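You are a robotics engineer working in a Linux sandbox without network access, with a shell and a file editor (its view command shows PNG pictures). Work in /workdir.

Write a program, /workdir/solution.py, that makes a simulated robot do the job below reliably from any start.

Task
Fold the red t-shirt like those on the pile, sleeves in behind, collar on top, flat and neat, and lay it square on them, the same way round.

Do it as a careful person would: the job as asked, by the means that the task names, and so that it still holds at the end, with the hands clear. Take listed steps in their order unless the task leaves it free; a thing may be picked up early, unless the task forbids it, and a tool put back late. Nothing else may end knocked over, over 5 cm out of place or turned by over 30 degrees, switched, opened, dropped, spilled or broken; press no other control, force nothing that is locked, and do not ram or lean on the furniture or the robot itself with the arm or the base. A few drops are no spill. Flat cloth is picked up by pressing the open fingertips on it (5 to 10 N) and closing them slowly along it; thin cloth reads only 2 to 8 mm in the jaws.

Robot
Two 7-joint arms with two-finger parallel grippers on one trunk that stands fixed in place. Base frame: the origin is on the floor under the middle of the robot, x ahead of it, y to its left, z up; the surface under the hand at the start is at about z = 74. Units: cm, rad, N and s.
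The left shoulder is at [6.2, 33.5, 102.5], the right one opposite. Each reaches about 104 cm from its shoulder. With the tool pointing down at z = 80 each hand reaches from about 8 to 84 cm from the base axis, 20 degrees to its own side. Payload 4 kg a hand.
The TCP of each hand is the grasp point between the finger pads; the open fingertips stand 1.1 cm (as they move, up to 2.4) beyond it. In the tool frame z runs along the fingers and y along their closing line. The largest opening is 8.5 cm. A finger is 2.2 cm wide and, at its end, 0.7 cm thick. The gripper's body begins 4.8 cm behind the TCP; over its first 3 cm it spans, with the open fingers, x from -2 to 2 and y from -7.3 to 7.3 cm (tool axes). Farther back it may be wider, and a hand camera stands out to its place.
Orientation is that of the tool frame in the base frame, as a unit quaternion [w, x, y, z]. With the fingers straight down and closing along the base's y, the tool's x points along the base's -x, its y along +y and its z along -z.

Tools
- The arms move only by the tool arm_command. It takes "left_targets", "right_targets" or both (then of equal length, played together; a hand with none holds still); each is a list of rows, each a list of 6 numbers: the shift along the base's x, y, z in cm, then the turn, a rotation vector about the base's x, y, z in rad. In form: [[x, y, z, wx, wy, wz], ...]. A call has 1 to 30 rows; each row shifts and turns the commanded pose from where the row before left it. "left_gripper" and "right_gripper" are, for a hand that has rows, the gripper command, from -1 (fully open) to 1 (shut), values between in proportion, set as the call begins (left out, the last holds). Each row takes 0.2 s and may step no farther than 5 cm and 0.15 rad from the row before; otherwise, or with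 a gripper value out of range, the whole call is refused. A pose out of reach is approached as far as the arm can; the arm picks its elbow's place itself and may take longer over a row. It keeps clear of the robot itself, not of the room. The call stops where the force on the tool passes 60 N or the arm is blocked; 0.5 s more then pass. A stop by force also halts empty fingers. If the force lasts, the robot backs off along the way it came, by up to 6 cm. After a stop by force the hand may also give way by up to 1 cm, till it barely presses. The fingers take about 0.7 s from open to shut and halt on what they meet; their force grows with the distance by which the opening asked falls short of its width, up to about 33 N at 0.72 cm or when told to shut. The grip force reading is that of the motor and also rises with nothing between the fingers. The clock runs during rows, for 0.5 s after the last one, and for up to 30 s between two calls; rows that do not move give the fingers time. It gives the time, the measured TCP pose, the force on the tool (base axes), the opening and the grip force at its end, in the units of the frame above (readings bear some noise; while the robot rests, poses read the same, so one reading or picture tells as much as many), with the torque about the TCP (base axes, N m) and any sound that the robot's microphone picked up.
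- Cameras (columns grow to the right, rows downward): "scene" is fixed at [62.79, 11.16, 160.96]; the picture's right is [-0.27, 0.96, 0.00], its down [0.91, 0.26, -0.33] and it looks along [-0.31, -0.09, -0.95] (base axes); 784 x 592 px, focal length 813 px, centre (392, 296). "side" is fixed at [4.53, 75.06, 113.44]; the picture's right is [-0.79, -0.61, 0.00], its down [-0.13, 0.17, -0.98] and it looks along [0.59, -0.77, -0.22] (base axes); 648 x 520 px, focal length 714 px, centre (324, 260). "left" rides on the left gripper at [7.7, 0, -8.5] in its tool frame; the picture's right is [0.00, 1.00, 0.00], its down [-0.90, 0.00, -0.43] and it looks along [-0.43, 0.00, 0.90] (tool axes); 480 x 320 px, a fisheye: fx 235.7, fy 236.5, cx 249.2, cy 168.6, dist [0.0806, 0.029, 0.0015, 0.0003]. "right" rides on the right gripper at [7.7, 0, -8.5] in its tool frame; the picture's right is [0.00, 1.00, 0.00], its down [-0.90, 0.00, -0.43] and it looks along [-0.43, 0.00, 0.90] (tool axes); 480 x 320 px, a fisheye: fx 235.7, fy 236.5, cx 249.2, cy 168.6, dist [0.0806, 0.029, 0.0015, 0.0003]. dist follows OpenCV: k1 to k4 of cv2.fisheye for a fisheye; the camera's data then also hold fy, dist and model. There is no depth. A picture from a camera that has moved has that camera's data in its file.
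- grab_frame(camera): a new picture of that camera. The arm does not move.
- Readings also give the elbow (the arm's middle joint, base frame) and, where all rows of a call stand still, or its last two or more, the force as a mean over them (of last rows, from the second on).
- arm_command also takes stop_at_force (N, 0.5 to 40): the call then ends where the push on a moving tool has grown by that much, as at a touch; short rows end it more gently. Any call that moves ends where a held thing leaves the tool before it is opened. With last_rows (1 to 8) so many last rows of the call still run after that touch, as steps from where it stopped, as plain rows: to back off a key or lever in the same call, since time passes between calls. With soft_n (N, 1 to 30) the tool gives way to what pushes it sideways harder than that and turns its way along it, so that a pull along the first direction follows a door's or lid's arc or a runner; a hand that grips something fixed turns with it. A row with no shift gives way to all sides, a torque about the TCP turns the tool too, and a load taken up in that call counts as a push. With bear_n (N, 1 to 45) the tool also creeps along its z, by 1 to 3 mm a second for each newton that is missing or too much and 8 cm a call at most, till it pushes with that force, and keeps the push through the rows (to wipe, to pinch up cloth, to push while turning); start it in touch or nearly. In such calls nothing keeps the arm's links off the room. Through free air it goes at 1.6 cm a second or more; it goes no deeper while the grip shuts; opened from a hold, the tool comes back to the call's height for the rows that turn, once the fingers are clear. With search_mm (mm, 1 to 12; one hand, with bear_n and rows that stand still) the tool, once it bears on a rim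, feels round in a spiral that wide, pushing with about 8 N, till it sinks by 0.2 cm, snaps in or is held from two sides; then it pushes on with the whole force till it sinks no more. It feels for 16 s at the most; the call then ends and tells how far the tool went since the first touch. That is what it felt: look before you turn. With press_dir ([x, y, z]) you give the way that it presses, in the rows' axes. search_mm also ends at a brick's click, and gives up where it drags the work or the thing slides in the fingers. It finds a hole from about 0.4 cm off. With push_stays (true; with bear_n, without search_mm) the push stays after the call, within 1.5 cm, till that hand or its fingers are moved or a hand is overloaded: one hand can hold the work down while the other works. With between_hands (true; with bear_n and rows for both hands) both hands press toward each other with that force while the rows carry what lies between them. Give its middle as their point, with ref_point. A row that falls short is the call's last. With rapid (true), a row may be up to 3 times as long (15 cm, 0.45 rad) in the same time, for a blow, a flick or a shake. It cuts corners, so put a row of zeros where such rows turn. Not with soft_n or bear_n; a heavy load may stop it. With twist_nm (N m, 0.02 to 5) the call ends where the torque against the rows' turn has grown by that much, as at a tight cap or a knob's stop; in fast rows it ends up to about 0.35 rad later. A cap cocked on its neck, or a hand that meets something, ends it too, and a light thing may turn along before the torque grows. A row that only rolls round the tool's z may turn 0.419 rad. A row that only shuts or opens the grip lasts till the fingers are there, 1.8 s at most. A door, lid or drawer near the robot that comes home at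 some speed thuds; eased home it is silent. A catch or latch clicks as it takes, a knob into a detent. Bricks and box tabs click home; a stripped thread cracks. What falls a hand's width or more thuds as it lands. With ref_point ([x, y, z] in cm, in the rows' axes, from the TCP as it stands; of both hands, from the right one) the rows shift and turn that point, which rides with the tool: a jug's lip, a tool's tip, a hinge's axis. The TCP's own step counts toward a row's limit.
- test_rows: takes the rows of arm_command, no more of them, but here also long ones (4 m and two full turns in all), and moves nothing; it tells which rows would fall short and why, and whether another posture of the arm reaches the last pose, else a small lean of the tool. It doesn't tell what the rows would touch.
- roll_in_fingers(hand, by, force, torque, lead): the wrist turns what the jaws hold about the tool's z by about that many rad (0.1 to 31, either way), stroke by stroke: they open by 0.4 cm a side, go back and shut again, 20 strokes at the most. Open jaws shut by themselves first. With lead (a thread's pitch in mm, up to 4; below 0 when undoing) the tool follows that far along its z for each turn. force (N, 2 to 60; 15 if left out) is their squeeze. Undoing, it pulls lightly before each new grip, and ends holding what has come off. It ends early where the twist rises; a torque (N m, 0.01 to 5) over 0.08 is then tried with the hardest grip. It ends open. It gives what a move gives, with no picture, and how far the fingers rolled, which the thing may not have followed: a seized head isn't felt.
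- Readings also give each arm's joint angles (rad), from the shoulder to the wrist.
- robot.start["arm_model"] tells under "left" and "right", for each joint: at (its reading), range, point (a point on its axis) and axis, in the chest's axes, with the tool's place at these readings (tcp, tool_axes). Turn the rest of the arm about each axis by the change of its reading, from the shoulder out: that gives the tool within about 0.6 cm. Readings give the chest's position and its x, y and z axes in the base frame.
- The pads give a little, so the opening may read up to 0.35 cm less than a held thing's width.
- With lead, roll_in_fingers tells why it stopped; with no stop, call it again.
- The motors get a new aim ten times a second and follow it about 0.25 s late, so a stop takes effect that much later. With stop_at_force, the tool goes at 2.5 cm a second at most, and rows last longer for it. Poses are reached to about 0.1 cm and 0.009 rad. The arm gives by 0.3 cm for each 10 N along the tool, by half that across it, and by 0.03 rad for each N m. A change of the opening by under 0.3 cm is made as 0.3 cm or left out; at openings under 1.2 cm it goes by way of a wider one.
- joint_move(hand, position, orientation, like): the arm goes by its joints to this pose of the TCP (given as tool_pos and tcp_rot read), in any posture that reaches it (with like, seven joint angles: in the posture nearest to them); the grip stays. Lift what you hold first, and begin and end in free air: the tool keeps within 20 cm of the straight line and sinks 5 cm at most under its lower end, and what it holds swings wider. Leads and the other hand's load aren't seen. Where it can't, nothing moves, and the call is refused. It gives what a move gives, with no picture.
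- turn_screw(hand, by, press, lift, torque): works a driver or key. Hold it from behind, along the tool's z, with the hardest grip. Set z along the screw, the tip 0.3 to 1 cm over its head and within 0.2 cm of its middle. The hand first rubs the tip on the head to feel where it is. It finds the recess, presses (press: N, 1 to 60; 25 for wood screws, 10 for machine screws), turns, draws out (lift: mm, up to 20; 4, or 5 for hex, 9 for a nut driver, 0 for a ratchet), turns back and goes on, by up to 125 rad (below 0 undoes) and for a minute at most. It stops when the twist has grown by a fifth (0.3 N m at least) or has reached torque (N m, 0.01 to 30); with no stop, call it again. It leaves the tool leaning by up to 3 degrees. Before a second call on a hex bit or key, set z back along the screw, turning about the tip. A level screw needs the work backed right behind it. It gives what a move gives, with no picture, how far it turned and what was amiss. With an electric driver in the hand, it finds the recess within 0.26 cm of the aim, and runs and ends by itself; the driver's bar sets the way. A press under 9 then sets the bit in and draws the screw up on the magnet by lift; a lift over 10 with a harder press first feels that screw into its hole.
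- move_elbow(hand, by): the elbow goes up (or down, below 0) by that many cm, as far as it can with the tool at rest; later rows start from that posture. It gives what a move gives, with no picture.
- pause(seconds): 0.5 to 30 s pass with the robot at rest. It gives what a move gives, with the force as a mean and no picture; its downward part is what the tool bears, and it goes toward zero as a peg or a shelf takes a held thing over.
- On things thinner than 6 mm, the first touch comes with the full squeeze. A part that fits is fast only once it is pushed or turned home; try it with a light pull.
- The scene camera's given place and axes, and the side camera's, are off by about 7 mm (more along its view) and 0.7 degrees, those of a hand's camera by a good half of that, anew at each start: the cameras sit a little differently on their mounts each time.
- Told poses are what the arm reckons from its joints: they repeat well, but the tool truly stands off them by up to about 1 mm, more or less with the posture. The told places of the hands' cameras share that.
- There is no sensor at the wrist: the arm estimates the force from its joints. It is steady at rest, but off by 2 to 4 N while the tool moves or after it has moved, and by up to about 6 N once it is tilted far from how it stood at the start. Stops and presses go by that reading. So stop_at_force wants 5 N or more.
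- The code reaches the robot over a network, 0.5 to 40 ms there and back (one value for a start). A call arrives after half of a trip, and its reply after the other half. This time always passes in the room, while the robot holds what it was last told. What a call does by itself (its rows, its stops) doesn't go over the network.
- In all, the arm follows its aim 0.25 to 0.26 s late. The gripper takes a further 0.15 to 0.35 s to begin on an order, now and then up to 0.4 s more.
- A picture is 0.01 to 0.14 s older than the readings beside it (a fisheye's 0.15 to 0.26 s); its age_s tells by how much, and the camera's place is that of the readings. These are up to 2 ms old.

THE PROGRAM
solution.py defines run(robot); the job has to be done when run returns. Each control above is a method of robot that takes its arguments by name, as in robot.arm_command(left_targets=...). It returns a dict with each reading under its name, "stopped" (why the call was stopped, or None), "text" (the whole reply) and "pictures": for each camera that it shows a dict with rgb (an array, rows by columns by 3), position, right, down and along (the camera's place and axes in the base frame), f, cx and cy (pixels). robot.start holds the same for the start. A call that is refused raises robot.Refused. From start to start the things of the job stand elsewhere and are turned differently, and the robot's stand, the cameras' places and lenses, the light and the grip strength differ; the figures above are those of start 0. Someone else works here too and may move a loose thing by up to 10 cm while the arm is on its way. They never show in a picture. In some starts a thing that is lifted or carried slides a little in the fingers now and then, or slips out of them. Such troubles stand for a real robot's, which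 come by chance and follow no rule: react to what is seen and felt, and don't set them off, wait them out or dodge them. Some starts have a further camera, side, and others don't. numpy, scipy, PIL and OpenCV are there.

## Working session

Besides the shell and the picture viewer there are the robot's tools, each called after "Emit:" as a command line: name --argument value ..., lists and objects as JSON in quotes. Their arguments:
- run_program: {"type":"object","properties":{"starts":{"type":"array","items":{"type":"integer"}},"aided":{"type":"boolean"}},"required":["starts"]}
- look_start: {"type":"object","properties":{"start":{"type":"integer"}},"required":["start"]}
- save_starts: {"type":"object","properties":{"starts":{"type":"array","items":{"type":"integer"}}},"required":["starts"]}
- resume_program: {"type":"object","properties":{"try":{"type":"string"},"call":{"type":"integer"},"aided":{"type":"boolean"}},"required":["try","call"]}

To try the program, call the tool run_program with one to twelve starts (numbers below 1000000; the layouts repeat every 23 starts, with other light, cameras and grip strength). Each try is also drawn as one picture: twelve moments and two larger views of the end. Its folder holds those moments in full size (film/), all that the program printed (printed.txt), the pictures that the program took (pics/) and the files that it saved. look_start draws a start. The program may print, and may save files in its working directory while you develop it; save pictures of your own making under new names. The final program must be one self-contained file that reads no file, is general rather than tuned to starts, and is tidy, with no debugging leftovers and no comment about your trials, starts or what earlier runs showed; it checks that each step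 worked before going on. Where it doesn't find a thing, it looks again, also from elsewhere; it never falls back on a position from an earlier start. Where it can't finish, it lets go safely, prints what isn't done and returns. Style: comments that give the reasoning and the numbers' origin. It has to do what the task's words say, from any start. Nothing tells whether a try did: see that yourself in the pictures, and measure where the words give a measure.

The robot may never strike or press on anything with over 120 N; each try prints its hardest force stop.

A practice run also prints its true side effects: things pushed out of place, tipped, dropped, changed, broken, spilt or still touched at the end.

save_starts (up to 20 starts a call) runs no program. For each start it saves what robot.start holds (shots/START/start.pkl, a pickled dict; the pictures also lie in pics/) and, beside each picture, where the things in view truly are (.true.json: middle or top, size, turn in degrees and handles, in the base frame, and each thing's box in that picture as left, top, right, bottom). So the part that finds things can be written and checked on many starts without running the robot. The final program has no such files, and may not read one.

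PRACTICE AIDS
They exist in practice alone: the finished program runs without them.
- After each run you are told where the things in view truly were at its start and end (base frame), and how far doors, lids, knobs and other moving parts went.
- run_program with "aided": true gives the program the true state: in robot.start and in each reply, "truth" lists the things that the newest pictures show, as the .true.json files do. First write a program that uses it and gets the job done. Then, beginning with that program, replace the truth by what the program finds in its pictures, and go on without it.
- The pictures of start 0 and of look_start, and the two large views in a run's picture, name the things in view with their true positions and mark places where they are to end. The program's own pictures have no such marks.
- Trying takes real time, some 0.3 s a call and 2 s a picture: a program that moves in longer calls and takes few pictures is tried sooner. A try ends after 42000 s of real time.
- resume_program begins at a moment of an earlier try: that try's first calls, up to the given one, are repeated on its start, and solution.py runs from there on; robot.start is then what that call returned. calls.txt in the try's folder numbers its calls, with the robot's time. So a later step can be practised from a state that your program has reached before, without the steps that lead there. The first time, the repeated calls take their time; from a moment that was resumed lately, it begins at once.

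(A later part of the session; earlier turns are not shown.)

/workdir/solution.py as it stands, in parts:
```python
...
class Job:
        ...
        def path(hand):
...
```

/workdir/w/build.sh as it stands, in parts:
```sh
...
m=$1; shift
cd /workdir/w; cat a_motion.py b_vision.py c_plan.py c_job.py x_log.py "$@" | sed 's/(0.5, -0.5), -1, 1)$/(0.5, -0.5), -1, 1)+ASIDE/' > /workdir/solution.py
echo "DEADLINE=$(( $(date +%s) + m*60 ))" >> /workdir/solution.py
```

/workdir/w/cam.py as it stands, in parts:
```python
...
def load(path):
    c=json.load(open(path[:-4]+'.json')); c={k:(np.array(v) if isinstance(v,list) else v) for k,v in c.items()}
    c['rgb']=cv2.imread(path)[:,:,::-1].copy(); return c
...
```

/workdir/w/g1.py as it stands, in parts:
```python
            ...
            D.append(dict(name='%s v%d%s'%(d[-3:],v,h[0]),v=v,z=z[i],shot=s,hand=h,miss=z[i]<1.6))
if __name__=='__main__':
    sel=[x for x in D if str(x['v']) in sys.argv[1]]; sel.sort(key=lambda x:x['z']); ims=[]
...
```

Emit:
run_program --starts '[300,301,302,303,305,309,311,312,313,315,318,321]' --aided false

```text
start 300: the program ran to its end; ended at 484 s after 269 calls; force stops 0; side effects: none; picture: runs/026_start300/film.png
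truly, at the start (base frame, cm): red t-shirt middle [65.7, 30.4, 76.6], its own corners (two of the hem, then the upper outer ends) [[67.6, 30.2, 74.1], [62.9, 34.9, 74.1], [59.8, 37.9, 74.5], [74.0, 25.0, 74.1]], the middle of its top edge [62.8, 41.5, 74.1], 24% lying open; folded teal t-shirt middle [66.9, -8.0, 77.1], turned -75.0 degrees; folded grey t-shirt middle [67.9, -6.8, 75.0], turned -77.0 degrees
truly, at the end (base frame, cm): red t-shirt middle [66.4, -8.1, 79.3], its own corners (two of the hem, then the upper outer ends) [[73.7, -1.1, 79.0], [75.4, -9.2, 79.3], [68.1, -9.4, 78.7], [66.4, -5.5, 78.9]], the middle of its top edge [77.2, -4.5, 78.3], 29% lying open
Not done yet: the cloth lies too near the pile
Done: the red shirt lies folded on the pile.

start 301: the program ran to its end; ended at 321 s after 198 calls; force stops 0; side effects: none; picture: runs/026_start301/film.png
truly, at the start (base frame, cm): red t-shirt middle [62.7, -6.1, 76.6], its own corners (two of the hem, then the upper outer ends) [[64.2, -7.4, 74.1], [62.9, -0.8, 74.1], [62.1, 3.3, 74.5], [66.5, -15.3, 74.1]], the middle of its top edge [66.6, 4.7, 74.1], 24% lying open; folded teal t-shirt middle [67.1, -50.0, 77.1], turned -123.0 degrees
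truly, at the end (base frame, cm): red t-shirt middle [67.0, -48.7, 79.3], its own corners (two of the hem, then the upper outer ends) [[76.3, -49.5, 79.4], [72.8, -56.3, 78.9], [73.4, -46.9, 79.7], [68.8, -52.2, 79.4]], the middle of its top edge [75.1, -55.7, 78.3], 28% lying open; folded teal t-shirt middle [67.1, -50.0, 77.1], turned -123.0 degrees; folded grey t-shirt middle [68.0, -49.8, 75.0], turned -125.0 degrees
Done: the red shirt lies folded on the pile.

start 302: the program ran to its end; ended at 324 s after 198 calls; force stops 0; side effects: none; picture: runs/026_start302/film.png
truly, at the start (base frame, cm): red t-shirt middle [51.0, -0.8, 76.6], its own corners (two of the hem, then the upper outer ends) [[52.8, -1.4, 74.1], [49.3, 4.3, 74.1], [47.1, 7.9, 74.5], [57.8, -8.0, 74.1]], the middle of its top edge [50.8, 10.7, 74.1], 24% lying open; folded teal t-shirt middle [47.5, -30.7, 77.1], turned -92.0 degrees; folded grey t-shirt middle [48.5, -30.6, 75.0], turned -95.0 degrees
truly, at the end (base frame, cm): red t-shirt middle [46.9, -30.3, 79.3], its own corners (two of the hem, then the upper outer ends) [[55.0, -25.8, 79.1], [53.2, -33.5, 79.1], [49.9, -28.9, 79.7], [51.8, -25.6, 79.7]], the middle of its top edge [58.3, -30.0, 78.3], 29% lying open; folded teal t-shirt middle [47.5, -30.7, 77.1], turned -92.0 degrees; folded grey t-shirt middle [48.5, -30.6, 75.0], turned -95.0 degrees
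Done: the red shirt lies folded on the pile.

start 303: the program ran to its end; ended at 330 s after 198 calls; force stops 0; side effects: none; picture: runs/026_start303/film.png
truly, at the start (base frame, cm): red t-shirt middle [65.4, 2.2, 76.6], its own corners (two of the hem, then the upper outer ends) [[67.0, 1.2, 74.1], [64.8, 7.5, 74.1], [63.3, 11.5, 74.5], [70.5, -6.3, 74.1]], the middle of its top edge [67.5, 13.5, 74.1], 24% lying open; folded teal t-shirt middle [57.3, -22.4, 77.1], turned -76.0 degrees; folded grey t-shirt middle [58.3, -21.2, 75.0], turned -78.0 degrees
truly, at the end (base frame, cm): red t-shirt middle [56.9, -21.8, 79.2], its own corners (two of the hem, then the upper outer ends) [[62.5, -14.6, 79.1], [65.1, -24.0, 79.1], [59.5, -18.8, 79.0], [60.9, -24.3, 78.7]], the middle of its top edge [68.0, -18.5, 78.4], 30% lying open; folded teal t-shirt middle [57.2, -22.5, 77.1], turned -76.0 degrees; folded grey t-shirt middle [58.2, -21.2, 75.0], turned -78.0 degrees
Done: the red shirt lies folded on the pile.

start 305: the program ran to its end; ended at 315 s after 198 calls; force stops 0; side effects: none; picture: runs/026_start305/film.png
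truly, at the start (base frame, cm): red t-shirt middle [56.3, 5.3, 76.6], its own corners (two of the hem, then the upper outer ends) [[58.1, 4.7, 74.1], [54.4, 10.3, 74.1], [52.1, 13.8, 74.5], [63.2, -1.7, 74.1]], the middle of its top edge [55.7, 16.8, 74.1], 24% lying open; folded teal t-shirt middle [48.2, -31.2, 77.1], turned -61.0 degrees; folded grey t-shirt middle [48.8, -30.7, 75.0], turned -64.0 degrees
truly, at the end (base frame, cm): red t-shirt middle [47.7, -31.3, 79.2], its own corners (two of the hem, then the upper outer ends) [[53.1, -19.8, 79.2], [58.0, -30.5, 78.7], [46.7, -26.8, 79.4], [49.5, -33.6, 79.4]], the middle of its top edge [56.3, -26.0, 78.9], 28% lying open; folded teal t-shirt middle [48.2, -31.2, 77.1], turned -61.0 degrees; folded grey t-shirt middle [48.8, -30.7, 75.0], turned -64.0 degrees
Done: the red shirt lies folded on the pile.

start 309: the program ran to its end; ended at 322 s after 196 calls; force stops 0; side effects: none; picture: runs/026_start309/film.png
truly, at the start (base frame, cm): red t-shirt middle [41.0, -0.3, 76.6], its own corners (two of the hem, then the upper outer ends) [[42.4, -1.6, 74.1], [41.6, 5.0, 74.1], [41.0, 9.2, 74.5], [44.1, -9.6, 74.1]], the middle of its top edge [45.6, 10.3, 74.1], 24% lying open; folded teal t-shirt middle [52.9, -47.5, 77.1], turned -56.0 degrees; folded grey t-shirt middle [53.4, -47.0, 75.0], turned -58.0 degrees
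truly, at the end (base frame, cm): red t-shirt middle [52.2, -48.0, 79.3], its own corners (two of the hem, then the upper outer ends) [[56.8, -40.0, 79.1], [59.9, -45.5, 78.7], [53.7, -47.0, 79.1], [55.2, -50.2, 79.0]], the middle of its top edge [60.9, -41.0, 78.3], 28% lying open; folded teal t-shirt middle [52.9, -47.5, 77.1], turned -56.0 degrees; folded grey t-shirt middle [53.4, -47.0, 75.0], turned -58.0 degrees
Done: the red shirt lies folded on the pile.

start 311: the program ran to its end; ended at 314 s after 196 calls; force stops 0; side effects: none; picture: runs/026_start311/film.png
truly, at the start (base frame, cm): red t-shirt middle [52.0, -15.5, 76.6], its own corners (two of the hem, then the upper outer ends) [[53.9, -15.5, 74.1], [48.6, -11.4, 74.1], [45.2, -8.8, 74.5], [60.8, -19.9, 74.1]], the middle of its top edge [47.7, -4.8, 74.1], 24% lying open; folded teal t-shirt middle [56.6, -53.2, 77.1], turned -112.0 degrees; folded grey t-shirt middle [57.5, -52.8, 75.0], turned -115.0 degrees
truly, at the end (base frame, cm): red t-shirt middle [55.7, -53.6, 79.4], its own corners (two of the hem, then the upper outer ends) [[65.5, -53.2, 79.1], [62.2, -60.3, 79.0], [54.7, -51.8, 78.6], [55.9, -54.7, 79.4]], the middle of its top edge [66.5, -57.2, 78.3], 27% lying open; folded teal t-shirt middle [56.6, -53.2, 77.1], turned -112.0 degrees; folded grey t-shirt middle [57.5, -52.8, 75.0], turned -115.0 degrees
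Done: the red shirt lies folded on the pile.

start 312: the program ran to its end; ended at 339 s after 201 calls; force stops 0; side effects: none; picture: runs/026_start312/film.png
truly, at the start (base frame, cm): red t-shirt middle [67.9, -39.7, 76.6], its own corners (two of the hem, then the upper outer ends) [[68.9, -41.3, 74.1], [69.9, -34.7, 74.1], [70.4, -30.5, 74.5], [68.4, -49.5, 74.1]], the middle of its top edge [75.1, -30.7, 74.1], 24% lying open; folded teal t-shirt middle [48.9, -61.2, 77.1], turned -134.0 degrees; folded grey t-shirt middle [49.9, -61.6, 75.0], turned -136.0 degrees
truly, at the end (base frame, cm): red t-shirt middle [48.1, -60.5, 79.3], its own corners (two of the hem, then the upper outer ends) [[56.9, -64.1, 78.9], [52.6, -67.5, 79.2], [48.0, -62.1, 80.0], [47.3, -60.5, 78.6]], the middle of its top edge [56.8, -67.0, 78.3], 27% lying open; folded teal t-shirt middle [48.9, -61.2, 77.1], turned -134.0 degrees; folded grey t-shirt middle [49.9, -61.6, 75.0], turned -137.0 degrees
Done: the red shirt lies folded on the pile.

start 313: the program ran to its end; ended at 387 s after 227 calls; force stops 0; side effects: none; picture: runs/026_start313/film.png
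truly, at the start (base frame, cm): red t-shirt middle [57.7, 12.2, 76.6], its own corners (two of the hem, then the upper outer ends) [[59.4, 11.3, 74.1], [56.8, 17.5, 74.1], [55.1, 21.3, 74.5], [63.3, 4.1, 74.1]], the middle of its top edge [59.2, 23.6, 74.1], 24% lying open; folded teal t-shirt middle [65.1, -16.2, 77.1], turned -122.0 degrees; folded grey t-shirt middle [65.9, -16.0, 75.0], turned -125.0 degrees
truly, at the end (base frame, cm): red t-shirt middle [64.5, -15.6, 79.3], its own corners (two of the hem, then the upper outer ends) [[74.3, -16.5, 78.9], [70.1, -23.9, 78.8], [69.4, -13.0, 79.0], [64.1, -16.6, 79.0]], the middle of its top edge [74.6, -20.7, 78.7], 27% lying open; folded teal t-shirt middle [65.1, -16.2, 77.1], turned -122.0 degrees; folded grey t-shirt middle [65.9, -16.0, 75.0], turned -125.0 degrees
Done: the red shirt lies folded on the pile.

start 315: the program ran to its end; ended at 326 s after 196 calls; force stops 0; side effects: none; picture: runs/026_start315/film.png
truly, at the start (base frame, cm): red t-shirt middle [48.8, -16.9, 76.6], its own corners (two of the hem, then the upper outer ends) [[50.7, -17.3, 74.1], [46.6, -12.0, 74.1], [44.0, -8.7, 74.5], [56.3, -23.4, 74.1]], the middle of its top edge [47.4, -5.5, 74.1], 24% lying open; folded teal t-shirt middle [54.8, -57.4, 77.1], turned -62.0 degrees; folded grey t-shirt middle [55.4, -56.9, 75.0], turned -64.0 degrees
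truly, at the end (base frame, cm): red t-shirt middle [54.2, -58.1, 79.3], its own corners (two of the hem, then the upper outer ends) [[57.9, -50.1, 79.1], [62.4, -59.3, 79.0], [54.8, -58.5, 79.4], [57.1, -57.9, 79.2]], the middle of its top edge [63.7, -51.4, 78.3], 31% lying open; folded teal t-shirt middle [54.8, -57.4, 77.1], turned -62.0 degrees; folded grey t-shirt middle [55.4, -56.9, 75.0], turned -64.0 degrees
Done: the red shirt lies folded on the pile.

start 318: the program ran to its end; ended at 246 s after 158 calls; force stops 0; side effects: none; picture: runs/026_start318/film.png
truly, at the start (base frame, cm): red t-shirt middle [63.6, 45.0, 76.6], its own corners (two of the hem, then the upper outer ends) [[65.2, 43.8, 74.1], [63.5, 50.3, 74.1], [62.4, 54.4, 74.5], [67.9, 36.0, 74.1]], the middle of its top edge [66.8, 56.0, 74.1], 24% lying open; folded teal t-shirt middle [68.7, -0.6, 77.1], turned -58.0 degrees; folded grey t-shirt middle [69.3, -0.1, 75.0], turned -61.0 degrees
truly, at the end (base frame, cm): red t-shirt middle [60.6, 28.2, 74.5], its own corners (two of the hem, then the upper outer ends) [[69.2, 54.2, 74.2], [87.6, 28.8, 74.3], [61.6, 6.8, 75.2], [46.0, 29.6, 76.0]], the middle of its top edge [44.3, 17.0, 74.2], 89% lying open
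Not done yet: the cloth lies too near the pile
Not done yet: the cloth lies too near the pile
Not done yet: the cloth lies too near the pile
Not done yet: the cloth lies too near the pile
Not done yet: the cloth lies too near the pile
Not done yet: the cloth lies too near the pile
Not done yet: the cloth lies too near the pile
Not done yet: the cloth lies too near the pile
Giving up: the red shirt does not lie folded neatly on the pile.

start 321: the program ran to its end; ended at 324 s after 195 calls; force stops 0; side effects: none; picture: runs/026_start321/film.png
truly, at the start (base frame, cm): red t-shirt middle [68.4, -6.9, 76.6], its own corners (two of the hem, then the upper outer ends) [[70.0, -7.9, 74.1], [67.9, -1.6, 74.1], [66.5, 2.4, 74.5], [73.3, -15.5, 74.1]], the middle of its top edge [70.7, 4.3, 74.1], 24% lying open
truly, at the end (base frame, cm): red t-shirt middle [76.3, -31.9, 79.3], its own corners (two of the hem, then the upper outer ends) [[85.6, -26.4, 79.1], [85.6, -32.8, 79.4], [77.4, -29.2, 79.2], [75.8, -31.6, 78.6]], the middle of its top edge [86.8, -31.5, 78.8], 26% lying open; folded teal t-shirt middle [76.6, -31.4, 77.1], turned -88.0 degrees; folded grey t-shirt middle [77.6, -31.0, 75.0], turned -91.0 degrees
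Done: the red shirt lies folded on the pile.
```

```bash
cd /workdir; ls runs/026_start318 runs/026_start318/film; ls runs/026_start318/pics | grep png | tail -50 | tr '\n' ' '; tail -60 runs/026_start318/calls.txt | tr '\n' ';'; cat w/sheet.py w/crop.py
```

```text
runs/026_start318:
calls.txt
film
film.png
pics
printed.txt
solution.py

runs/026_start318/film:
00_0s.png
01_19s.png
02_42s.png
03_54s.png
04_71s.png
05_89s.png
06_109s.png
07_130s.png
08_161s.png
09_181s.png
10_213s.png
11_246s.png
004_right.png 006_left.png 007_right.png 009_left.png 010_right.png 023_left.png 024_right.png 027_left.png 028_right.png 030_left.png 031_right.png 033_left.png 034_right.png 037_right.png 039_right.png 042_right.png 044_right.png 046_left.png 049_left.png 052_left.png 060_right.png 063_right.png 071_left.png 073_left.png 076_left.png 077_right.png 086_left.png 088_left.png 091_right.png 093_right.png 095_right.png 098_right.png 101_left.png 102_right.png 110_left.png 113_left.png 121_left.png 123_left.png 131_left.png 133_left.png 141_left.png 143_left.png 151_left.png 153_left.png 161_left.png 163_left.png 171_left.png 173_left.png 180_left.png 183_left.png 99 172.5 s grab_frame;100 174.7 s arm_command;101 176.6 s arm_command;102 177.7 s arm_command;103 178.4 s arm_command;104 179.1 s arm_command;105 181.0 s arm_command;106 181.0 s grab_frame;107 182.4 s arm_command;108 182.4 s grab_frame;109 184.5 s arm_command;110 187.2 s arm_command;111 188.3 s arm_command;112 189.7 s arm_command;113 190.5 s arm_command;114 192.2 s arm_command;115 192.2 s grab_frame;116 193.6 s arm_command;117 193.6 s grab_frame;118 196.5 s arm_command;119 199.1 s arm_command;120 200.4 s arm_command;121 201.8 s arm_command;122 202.5 s arm_command;123 204.4 s arm_command;124 204.4 s grab_frame;125 205.8 s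 arm_command;126 205.8 s grab_frame;127 208.1 s arm_command;128 210.0 s arm_command;129 211.9 s arm_command;130 212.6 s arm_command;131 213.3 s arm_command;132 215.0 s arm_command;133 215.1 s grab_frame;134 216.4 s arm_command;135 216.4 s grab_frame;136 218.8 s arm_command;137 220.7 s arm_command;138 221.8 s arm_command;139 222.6 s arm_command;140 223.3 s arm_command;141 225.0 s arm_command;142 225.0 s grab_frame;143 226.5 s arm_command;144 226.5 s grab_frame;145 229.5 s arm_command;146 231.5 s arm_command;147 232.6 s arm_command;148 233.3 s arm_command;149 234.0 s arm_command;150 235.9 s arm_command;151 235.9 s grab_frame;152 237.4 s arm_command;153 237.4 s grab_frame;154 239.8 s arm_command;155 242.7 s arm_command;156 244.6 s arm_command;157 245.3 s arm_command;158 246.0 s arm_command;import sys,glob,cv2,numpy as np,os
# sheet.py out cols w h files...
out,cols,w,h=sys.argv[1],int(sys.argv[2]),int(sys.argv[3]),int(sys.argv[4])
ims=[]
for f in sys.argv[5:]:
    im=cv2.imread(f); k=min(w/im.shape[1],h/im.shape[0]); im=cv2.resize(im,None,fx=k,fy=k,interpolation=cv2.INTER_AREA if k<1 else cv2.INTER_CUBIC)
    o=np.zeros((h,w,3),np.uint8); o[:im.shape[0],:im.shape[1]]=im[:h,:w]
    p=f.split('/'); cv2.putText(o,(p[1] if len(p)>2 else '')+' '+p[-1][:-4],(3,14),0,0.45,(0,255,255),1); ims.append(o)
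while len(ims)%cols: ims.append(0*ims[0])
cv2.imwrite(out,np.vstack([np.hstack(ims[i:i+cols]) for i in range(0,len(ims),cols)]))
import sys,cv2,numpy as np
# crop.py out cols size files... : crops round the red area
out,cols,S=sys.argv[1],int(sys.argv[2]),int(sys.argv[3])
ims=[]
for f in sys.argv[4:]:
    im=cv2.imread(f); b,g,r=[im[...,i].astype(float)+4 for i in range(3)]
    m=((np.log(r*b/g/g)>0.3)&(np.log(r/g)>0.45)).astype(np.uint8); m=cv2.morphologyEx(m,cv2.MORPH_OPEN,np.ones((5,5),np.uint8))
    n,lab,st,_=cv2.connectedComponentsWithStats(m)
    if n>1:
        x,y,w,h,_=st[1+np.argmax(st[1:,4])]; s=int(max(w,h)*1.25)+10; cx,cy=x+w//2,y+h//2
        p=cv2.copyMakeBorder(im,s,s,s,s,0); im=p[cy+s-s//2:cy+s+s//2,cx+s-s//2:cx+s+s//2]
    o=cv2.resize(im,(S,S),interpolation=cv2.INTER_CUBIC)
    p=f.split('/'); cv2.putText(o,(p[1] if len(p)>2 else '').replace('_start','/')+' '+p[-1][:-4],(3,14),0,0.45,(0,255,255),1); ims.append(o)
while len(ims)%cols: ims.append(0*ims[0])
cv2.imwrite(out,np.vstack([np.hstack(ims[i:i+cols]) for i in range(0,len(ims),cols)]))
```

View /workdir/runs/026_start318/film.png

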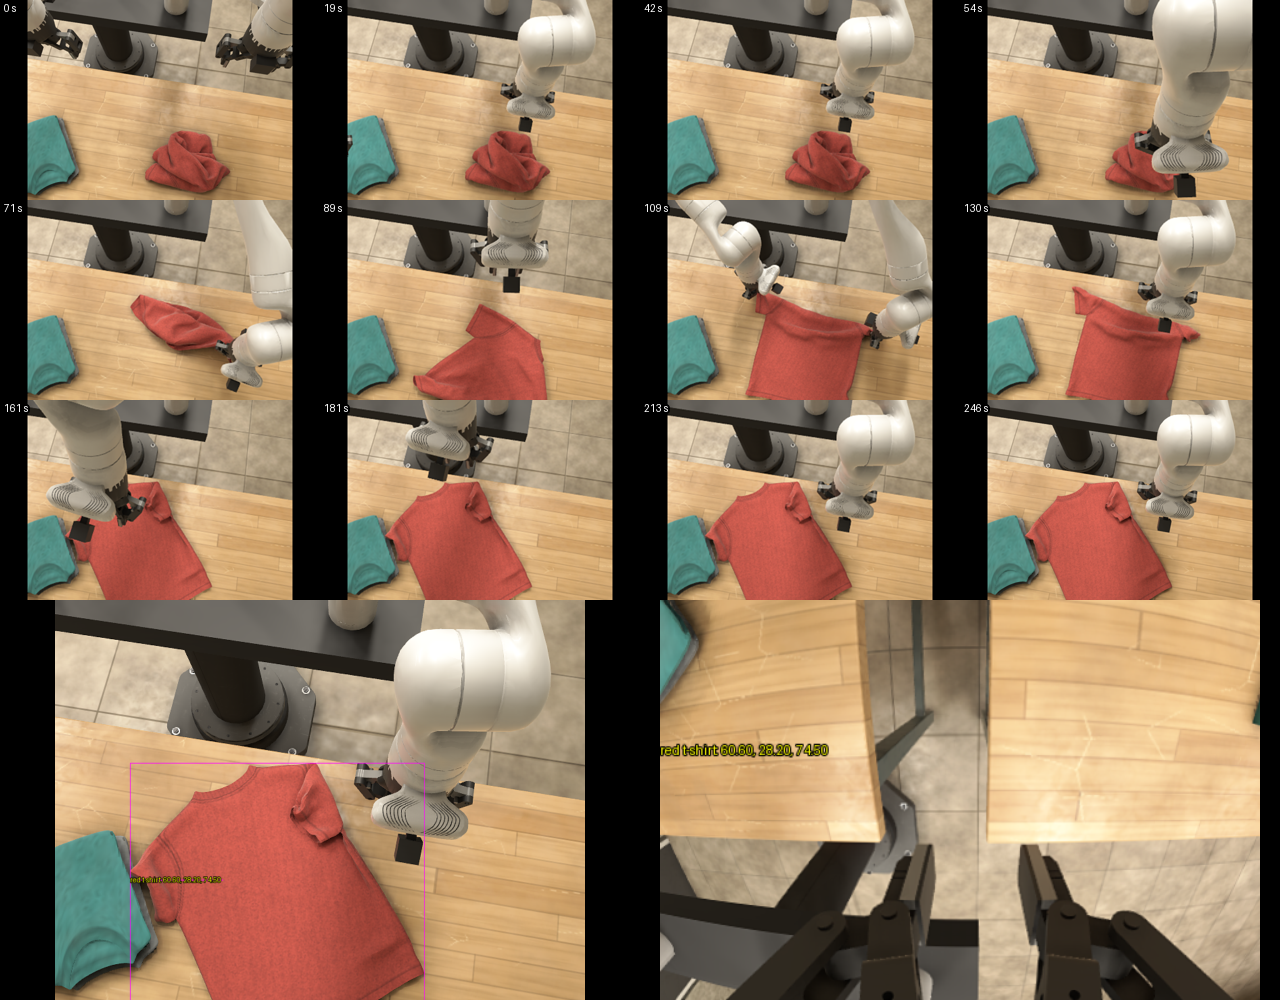

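View /workdir/runs/026_start300/film.png

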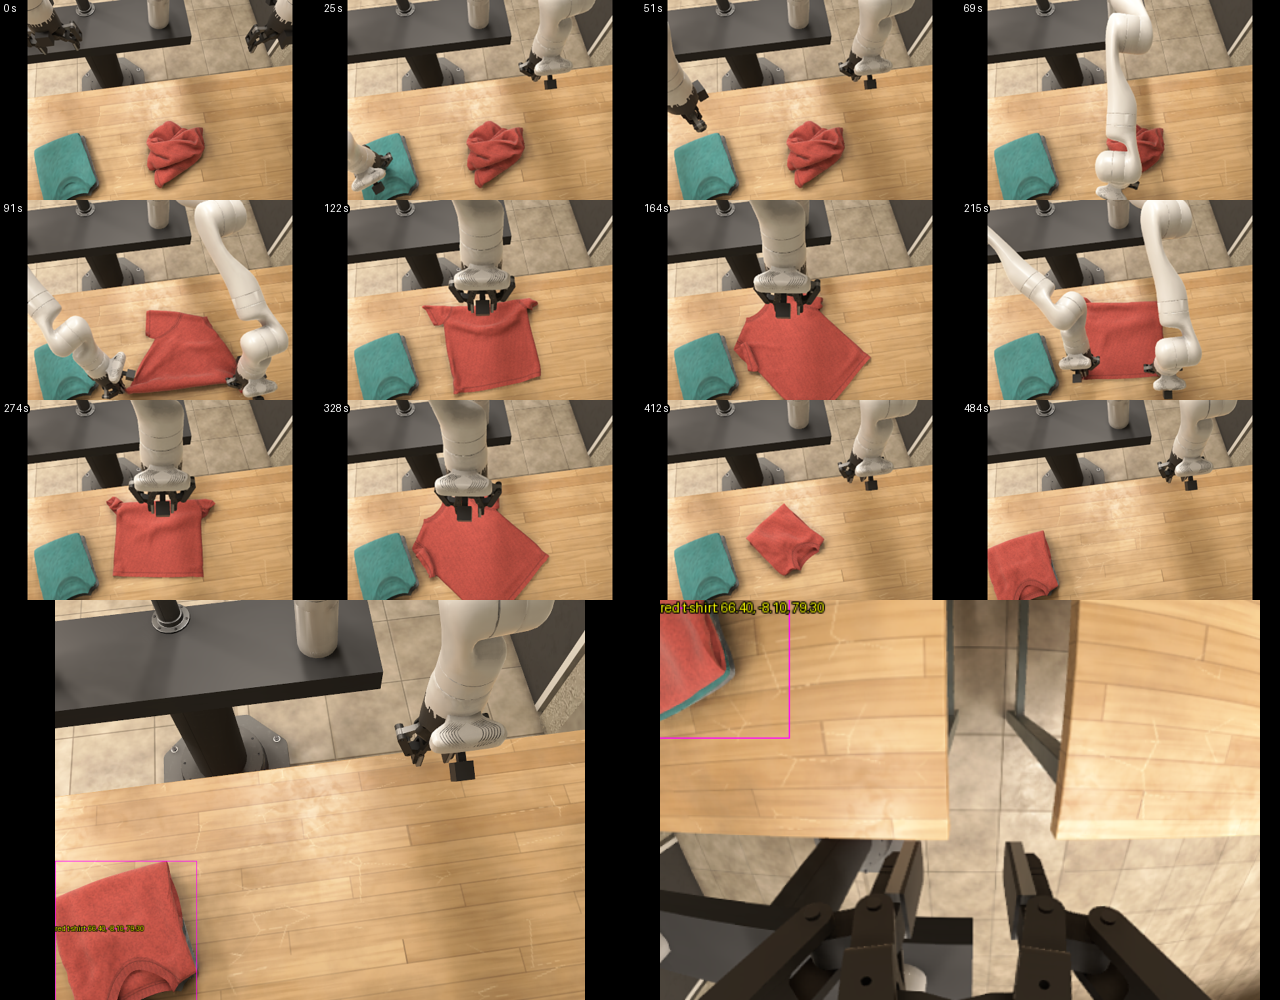

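```bash
cd /workdir; fs=""; for s in 300 301 302 303 305 309 311 312 313 315 321; do f=$(ls runs/026_start$s/pics/*.png | tail -3 | head -1); fs="$fs $f"; done; python3 w/crop.py w/o1.png 4 330 $fs; python3 w/sheet.py w/o2.png 3 480 320 runs/026_start318/pics/{076_left,077_right,086_left,088_left,091_right,093_right,101_left,102_right,110_left}.png; cat runs/026_start318/calls.txt | sed -n 60,100p | tr '\n' ';'
```

```text
60 96.2 s arm_command;61 96.2 s grab_frame;62 96.2 s grab_frame;63 97.5 s arm_command;64 103.0 s arm_command;65 108.8 s arm_command;66 111.5 s arm_command;67 115.7 s arm_command;68 115.8 s grab_frame;69 118.0 s arm_command;70 118.1 s grab_frame;71 122.6 s arm_command;72 122.7 s grab_frame;73 124.0 s arm_command;74 124.0 s grab_frame;75 128.7 s arm_command;76 128.7 s grab_frame;77 129.8 s arm_command;78 129.8 s grab_frame;79 137.8 s arm_command;80 137.8 s grab_frame;81 137.8 s grab_frame;82 139.2 s arm_command;83 144.7 s arm_command;84 151.2 s arm_command;85 153.0 s arm_command;86 154.3 s arm_command;87 158.5 s arm_command;88 158.5 s grab_frame;89 160.6 s arm_command;90 160.6 s grab_frame;91 163.8 s arm_command;92 165.9 s arm_command;93 167.0 s arm_command;94 167.7 s arm_command;95 168.5 s arm_command;96 170.3 s arm_command;97 170.4 s grab_frame;98 172.4 s arm_command;99 172.5 s grab_frame;100 174.7 s arm_command;
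```

View /workdir/w/o1.png

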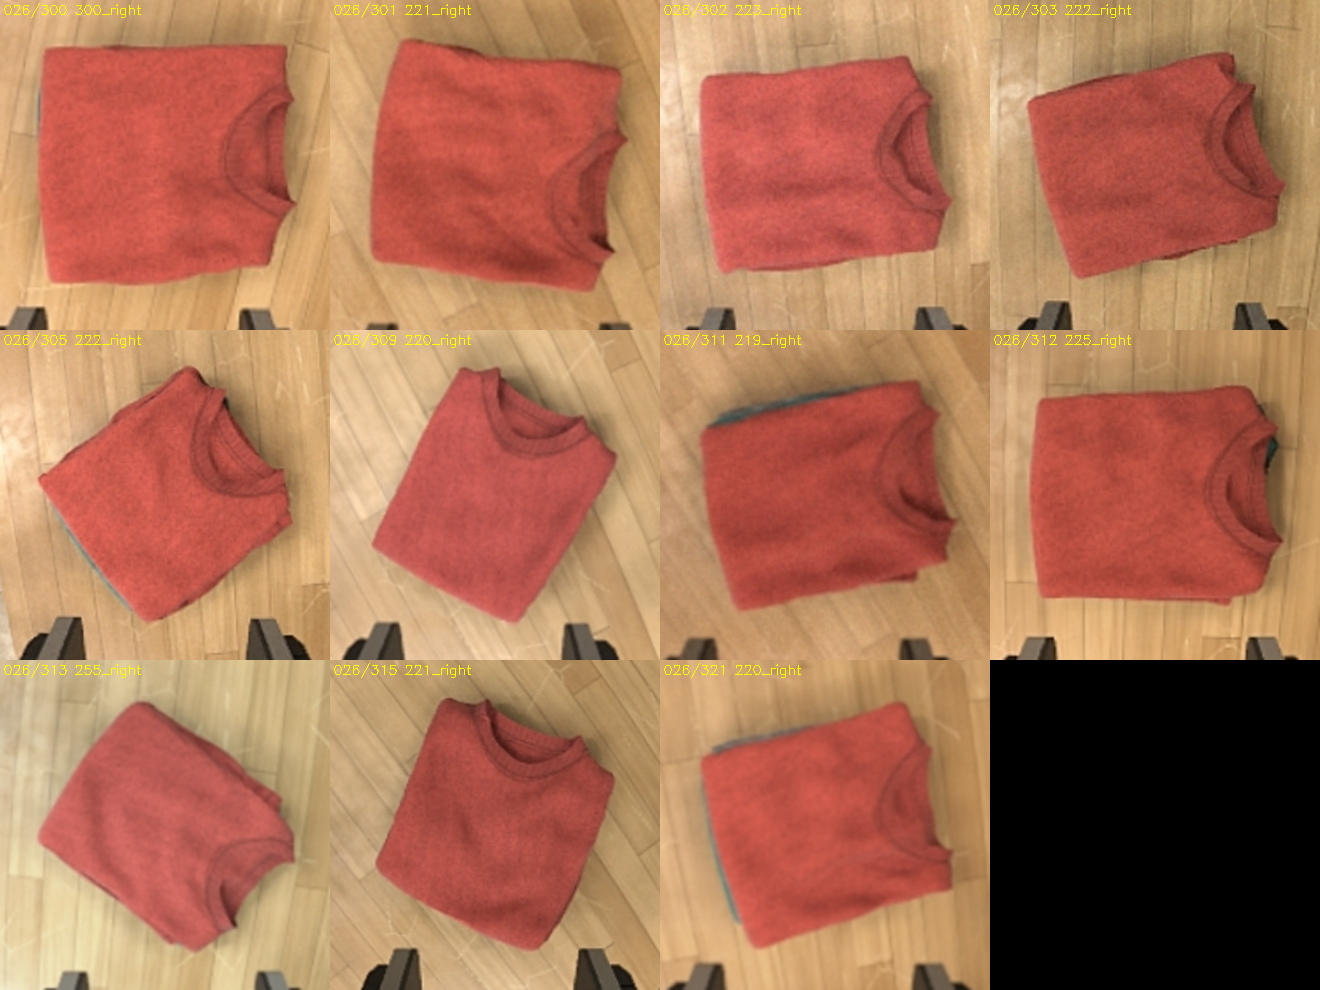

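```bash
cd /workdir; cat > w/tv.py <<'E'
# tv.py out run pairs... : top views from saved pictures (no mount correction); pairs like 110_left,113_left
import sys,json,cv2,numpy as np,runpy
G=runpy.run_path('/workdir/solution.py')
def shot(run,n):
    d=json.load(open(f'runs/{run}/pics/{n}.json')); d={k:np.array(v) if isinstance(v,list) else v for k,v in d.items()}
    d['rgb']=cv2.imread(f'runs/{run}/pics/{n}.png')[...,::-1]; d['balls']=[]; return d
def view(run,names,c=(60,20),half=42):
    return G['TopView']([shot(run,n) for n in names],np.array(c,float),half,74.4)
if __name__=='__main__':
    ims=[]
    for a in sys.argv[2:]:
        run,names=a.split(':'); v=view(run,names.split(','))
        im=sum(rgb*w[...,None] for rgb,w in v.layers)/(v.weight[...,None]+1e-9); im=np.ascontiguousarray(np.uint8(im)[::-1,::-1,::-1])
        cv2.putText(im,a[9:],(3,14),0,0.45,(0,255,255),1); ims.append(im)
    while len(ims)%3: ims.append(0*ims[0])
    cv2.imwrite(sys.argv[1],np.vstack([np.hstack(ims[i:i+3]) for i in range(0,len(ims),3)]))
E
for s in 300 313 318; do python3 - $s <<'E'
import sys,glob,json,os
s=sys.argv[1]; o=[]
for f in sorted(glob.glob(f'runs/026_start{s}/pics/*.json'))[20:]:
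    d=json.load(open(f)); n=os.path.basename(f)[:-5]
    if 118<d['position'][2]<126: o.append(n)
print(s,' '.join(o))
E
done
```

```text
300 047_left 050_left 073_left 075_left 086_left 089_left 110_left 113_left 124_left 126_left 147_left 149_left 158_left 160_left 170_left 173_left 193_left 195_left 200_left 203_left 215_left 217_left 229_left 231_left 241_left 244_left 266_left 298_right 300_right 302_right 304_right
313 048_left 051_left 073_left 075_left 087_left 089_left 112_left 114_left 125_left 127_left 148_left 150_left 155_left 157_left 169_left 171_left 184_left 186_left 197_left 199_left 222_left 253_right 255_right 258_right 260_right
318 046_left 049_left 071_left 073_left 086_left 088_left 110_left 113_left 121_left 123_left 131_left 133_left 141_left 143_left 151_left 153_left 161_left 163_left 171_left 173_left 180_left 183_left
```

```bash
cd /workdir; A=026_start300; B=026_start313; C=026_start318; python3 w/tv.py w/o1.png $A:110_left,113_left $A:147_left,149_left $A:193_left,195_left $B:112_left,114_left $B:125_left,127_left $B:148_left,150_left $C:71_left,73_left 2>/dev/null || python3 w/tv.py w/o1.png $A:110_left,113_left $A:147_left,149_left $A:193_left,195_left $B:112_left,114_left $B:125_left,127_left $B:148_left,150_left $C:071_left,073_left $C:086_left,088_left $C:110_left,113_left
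```

```text
(no output)
```

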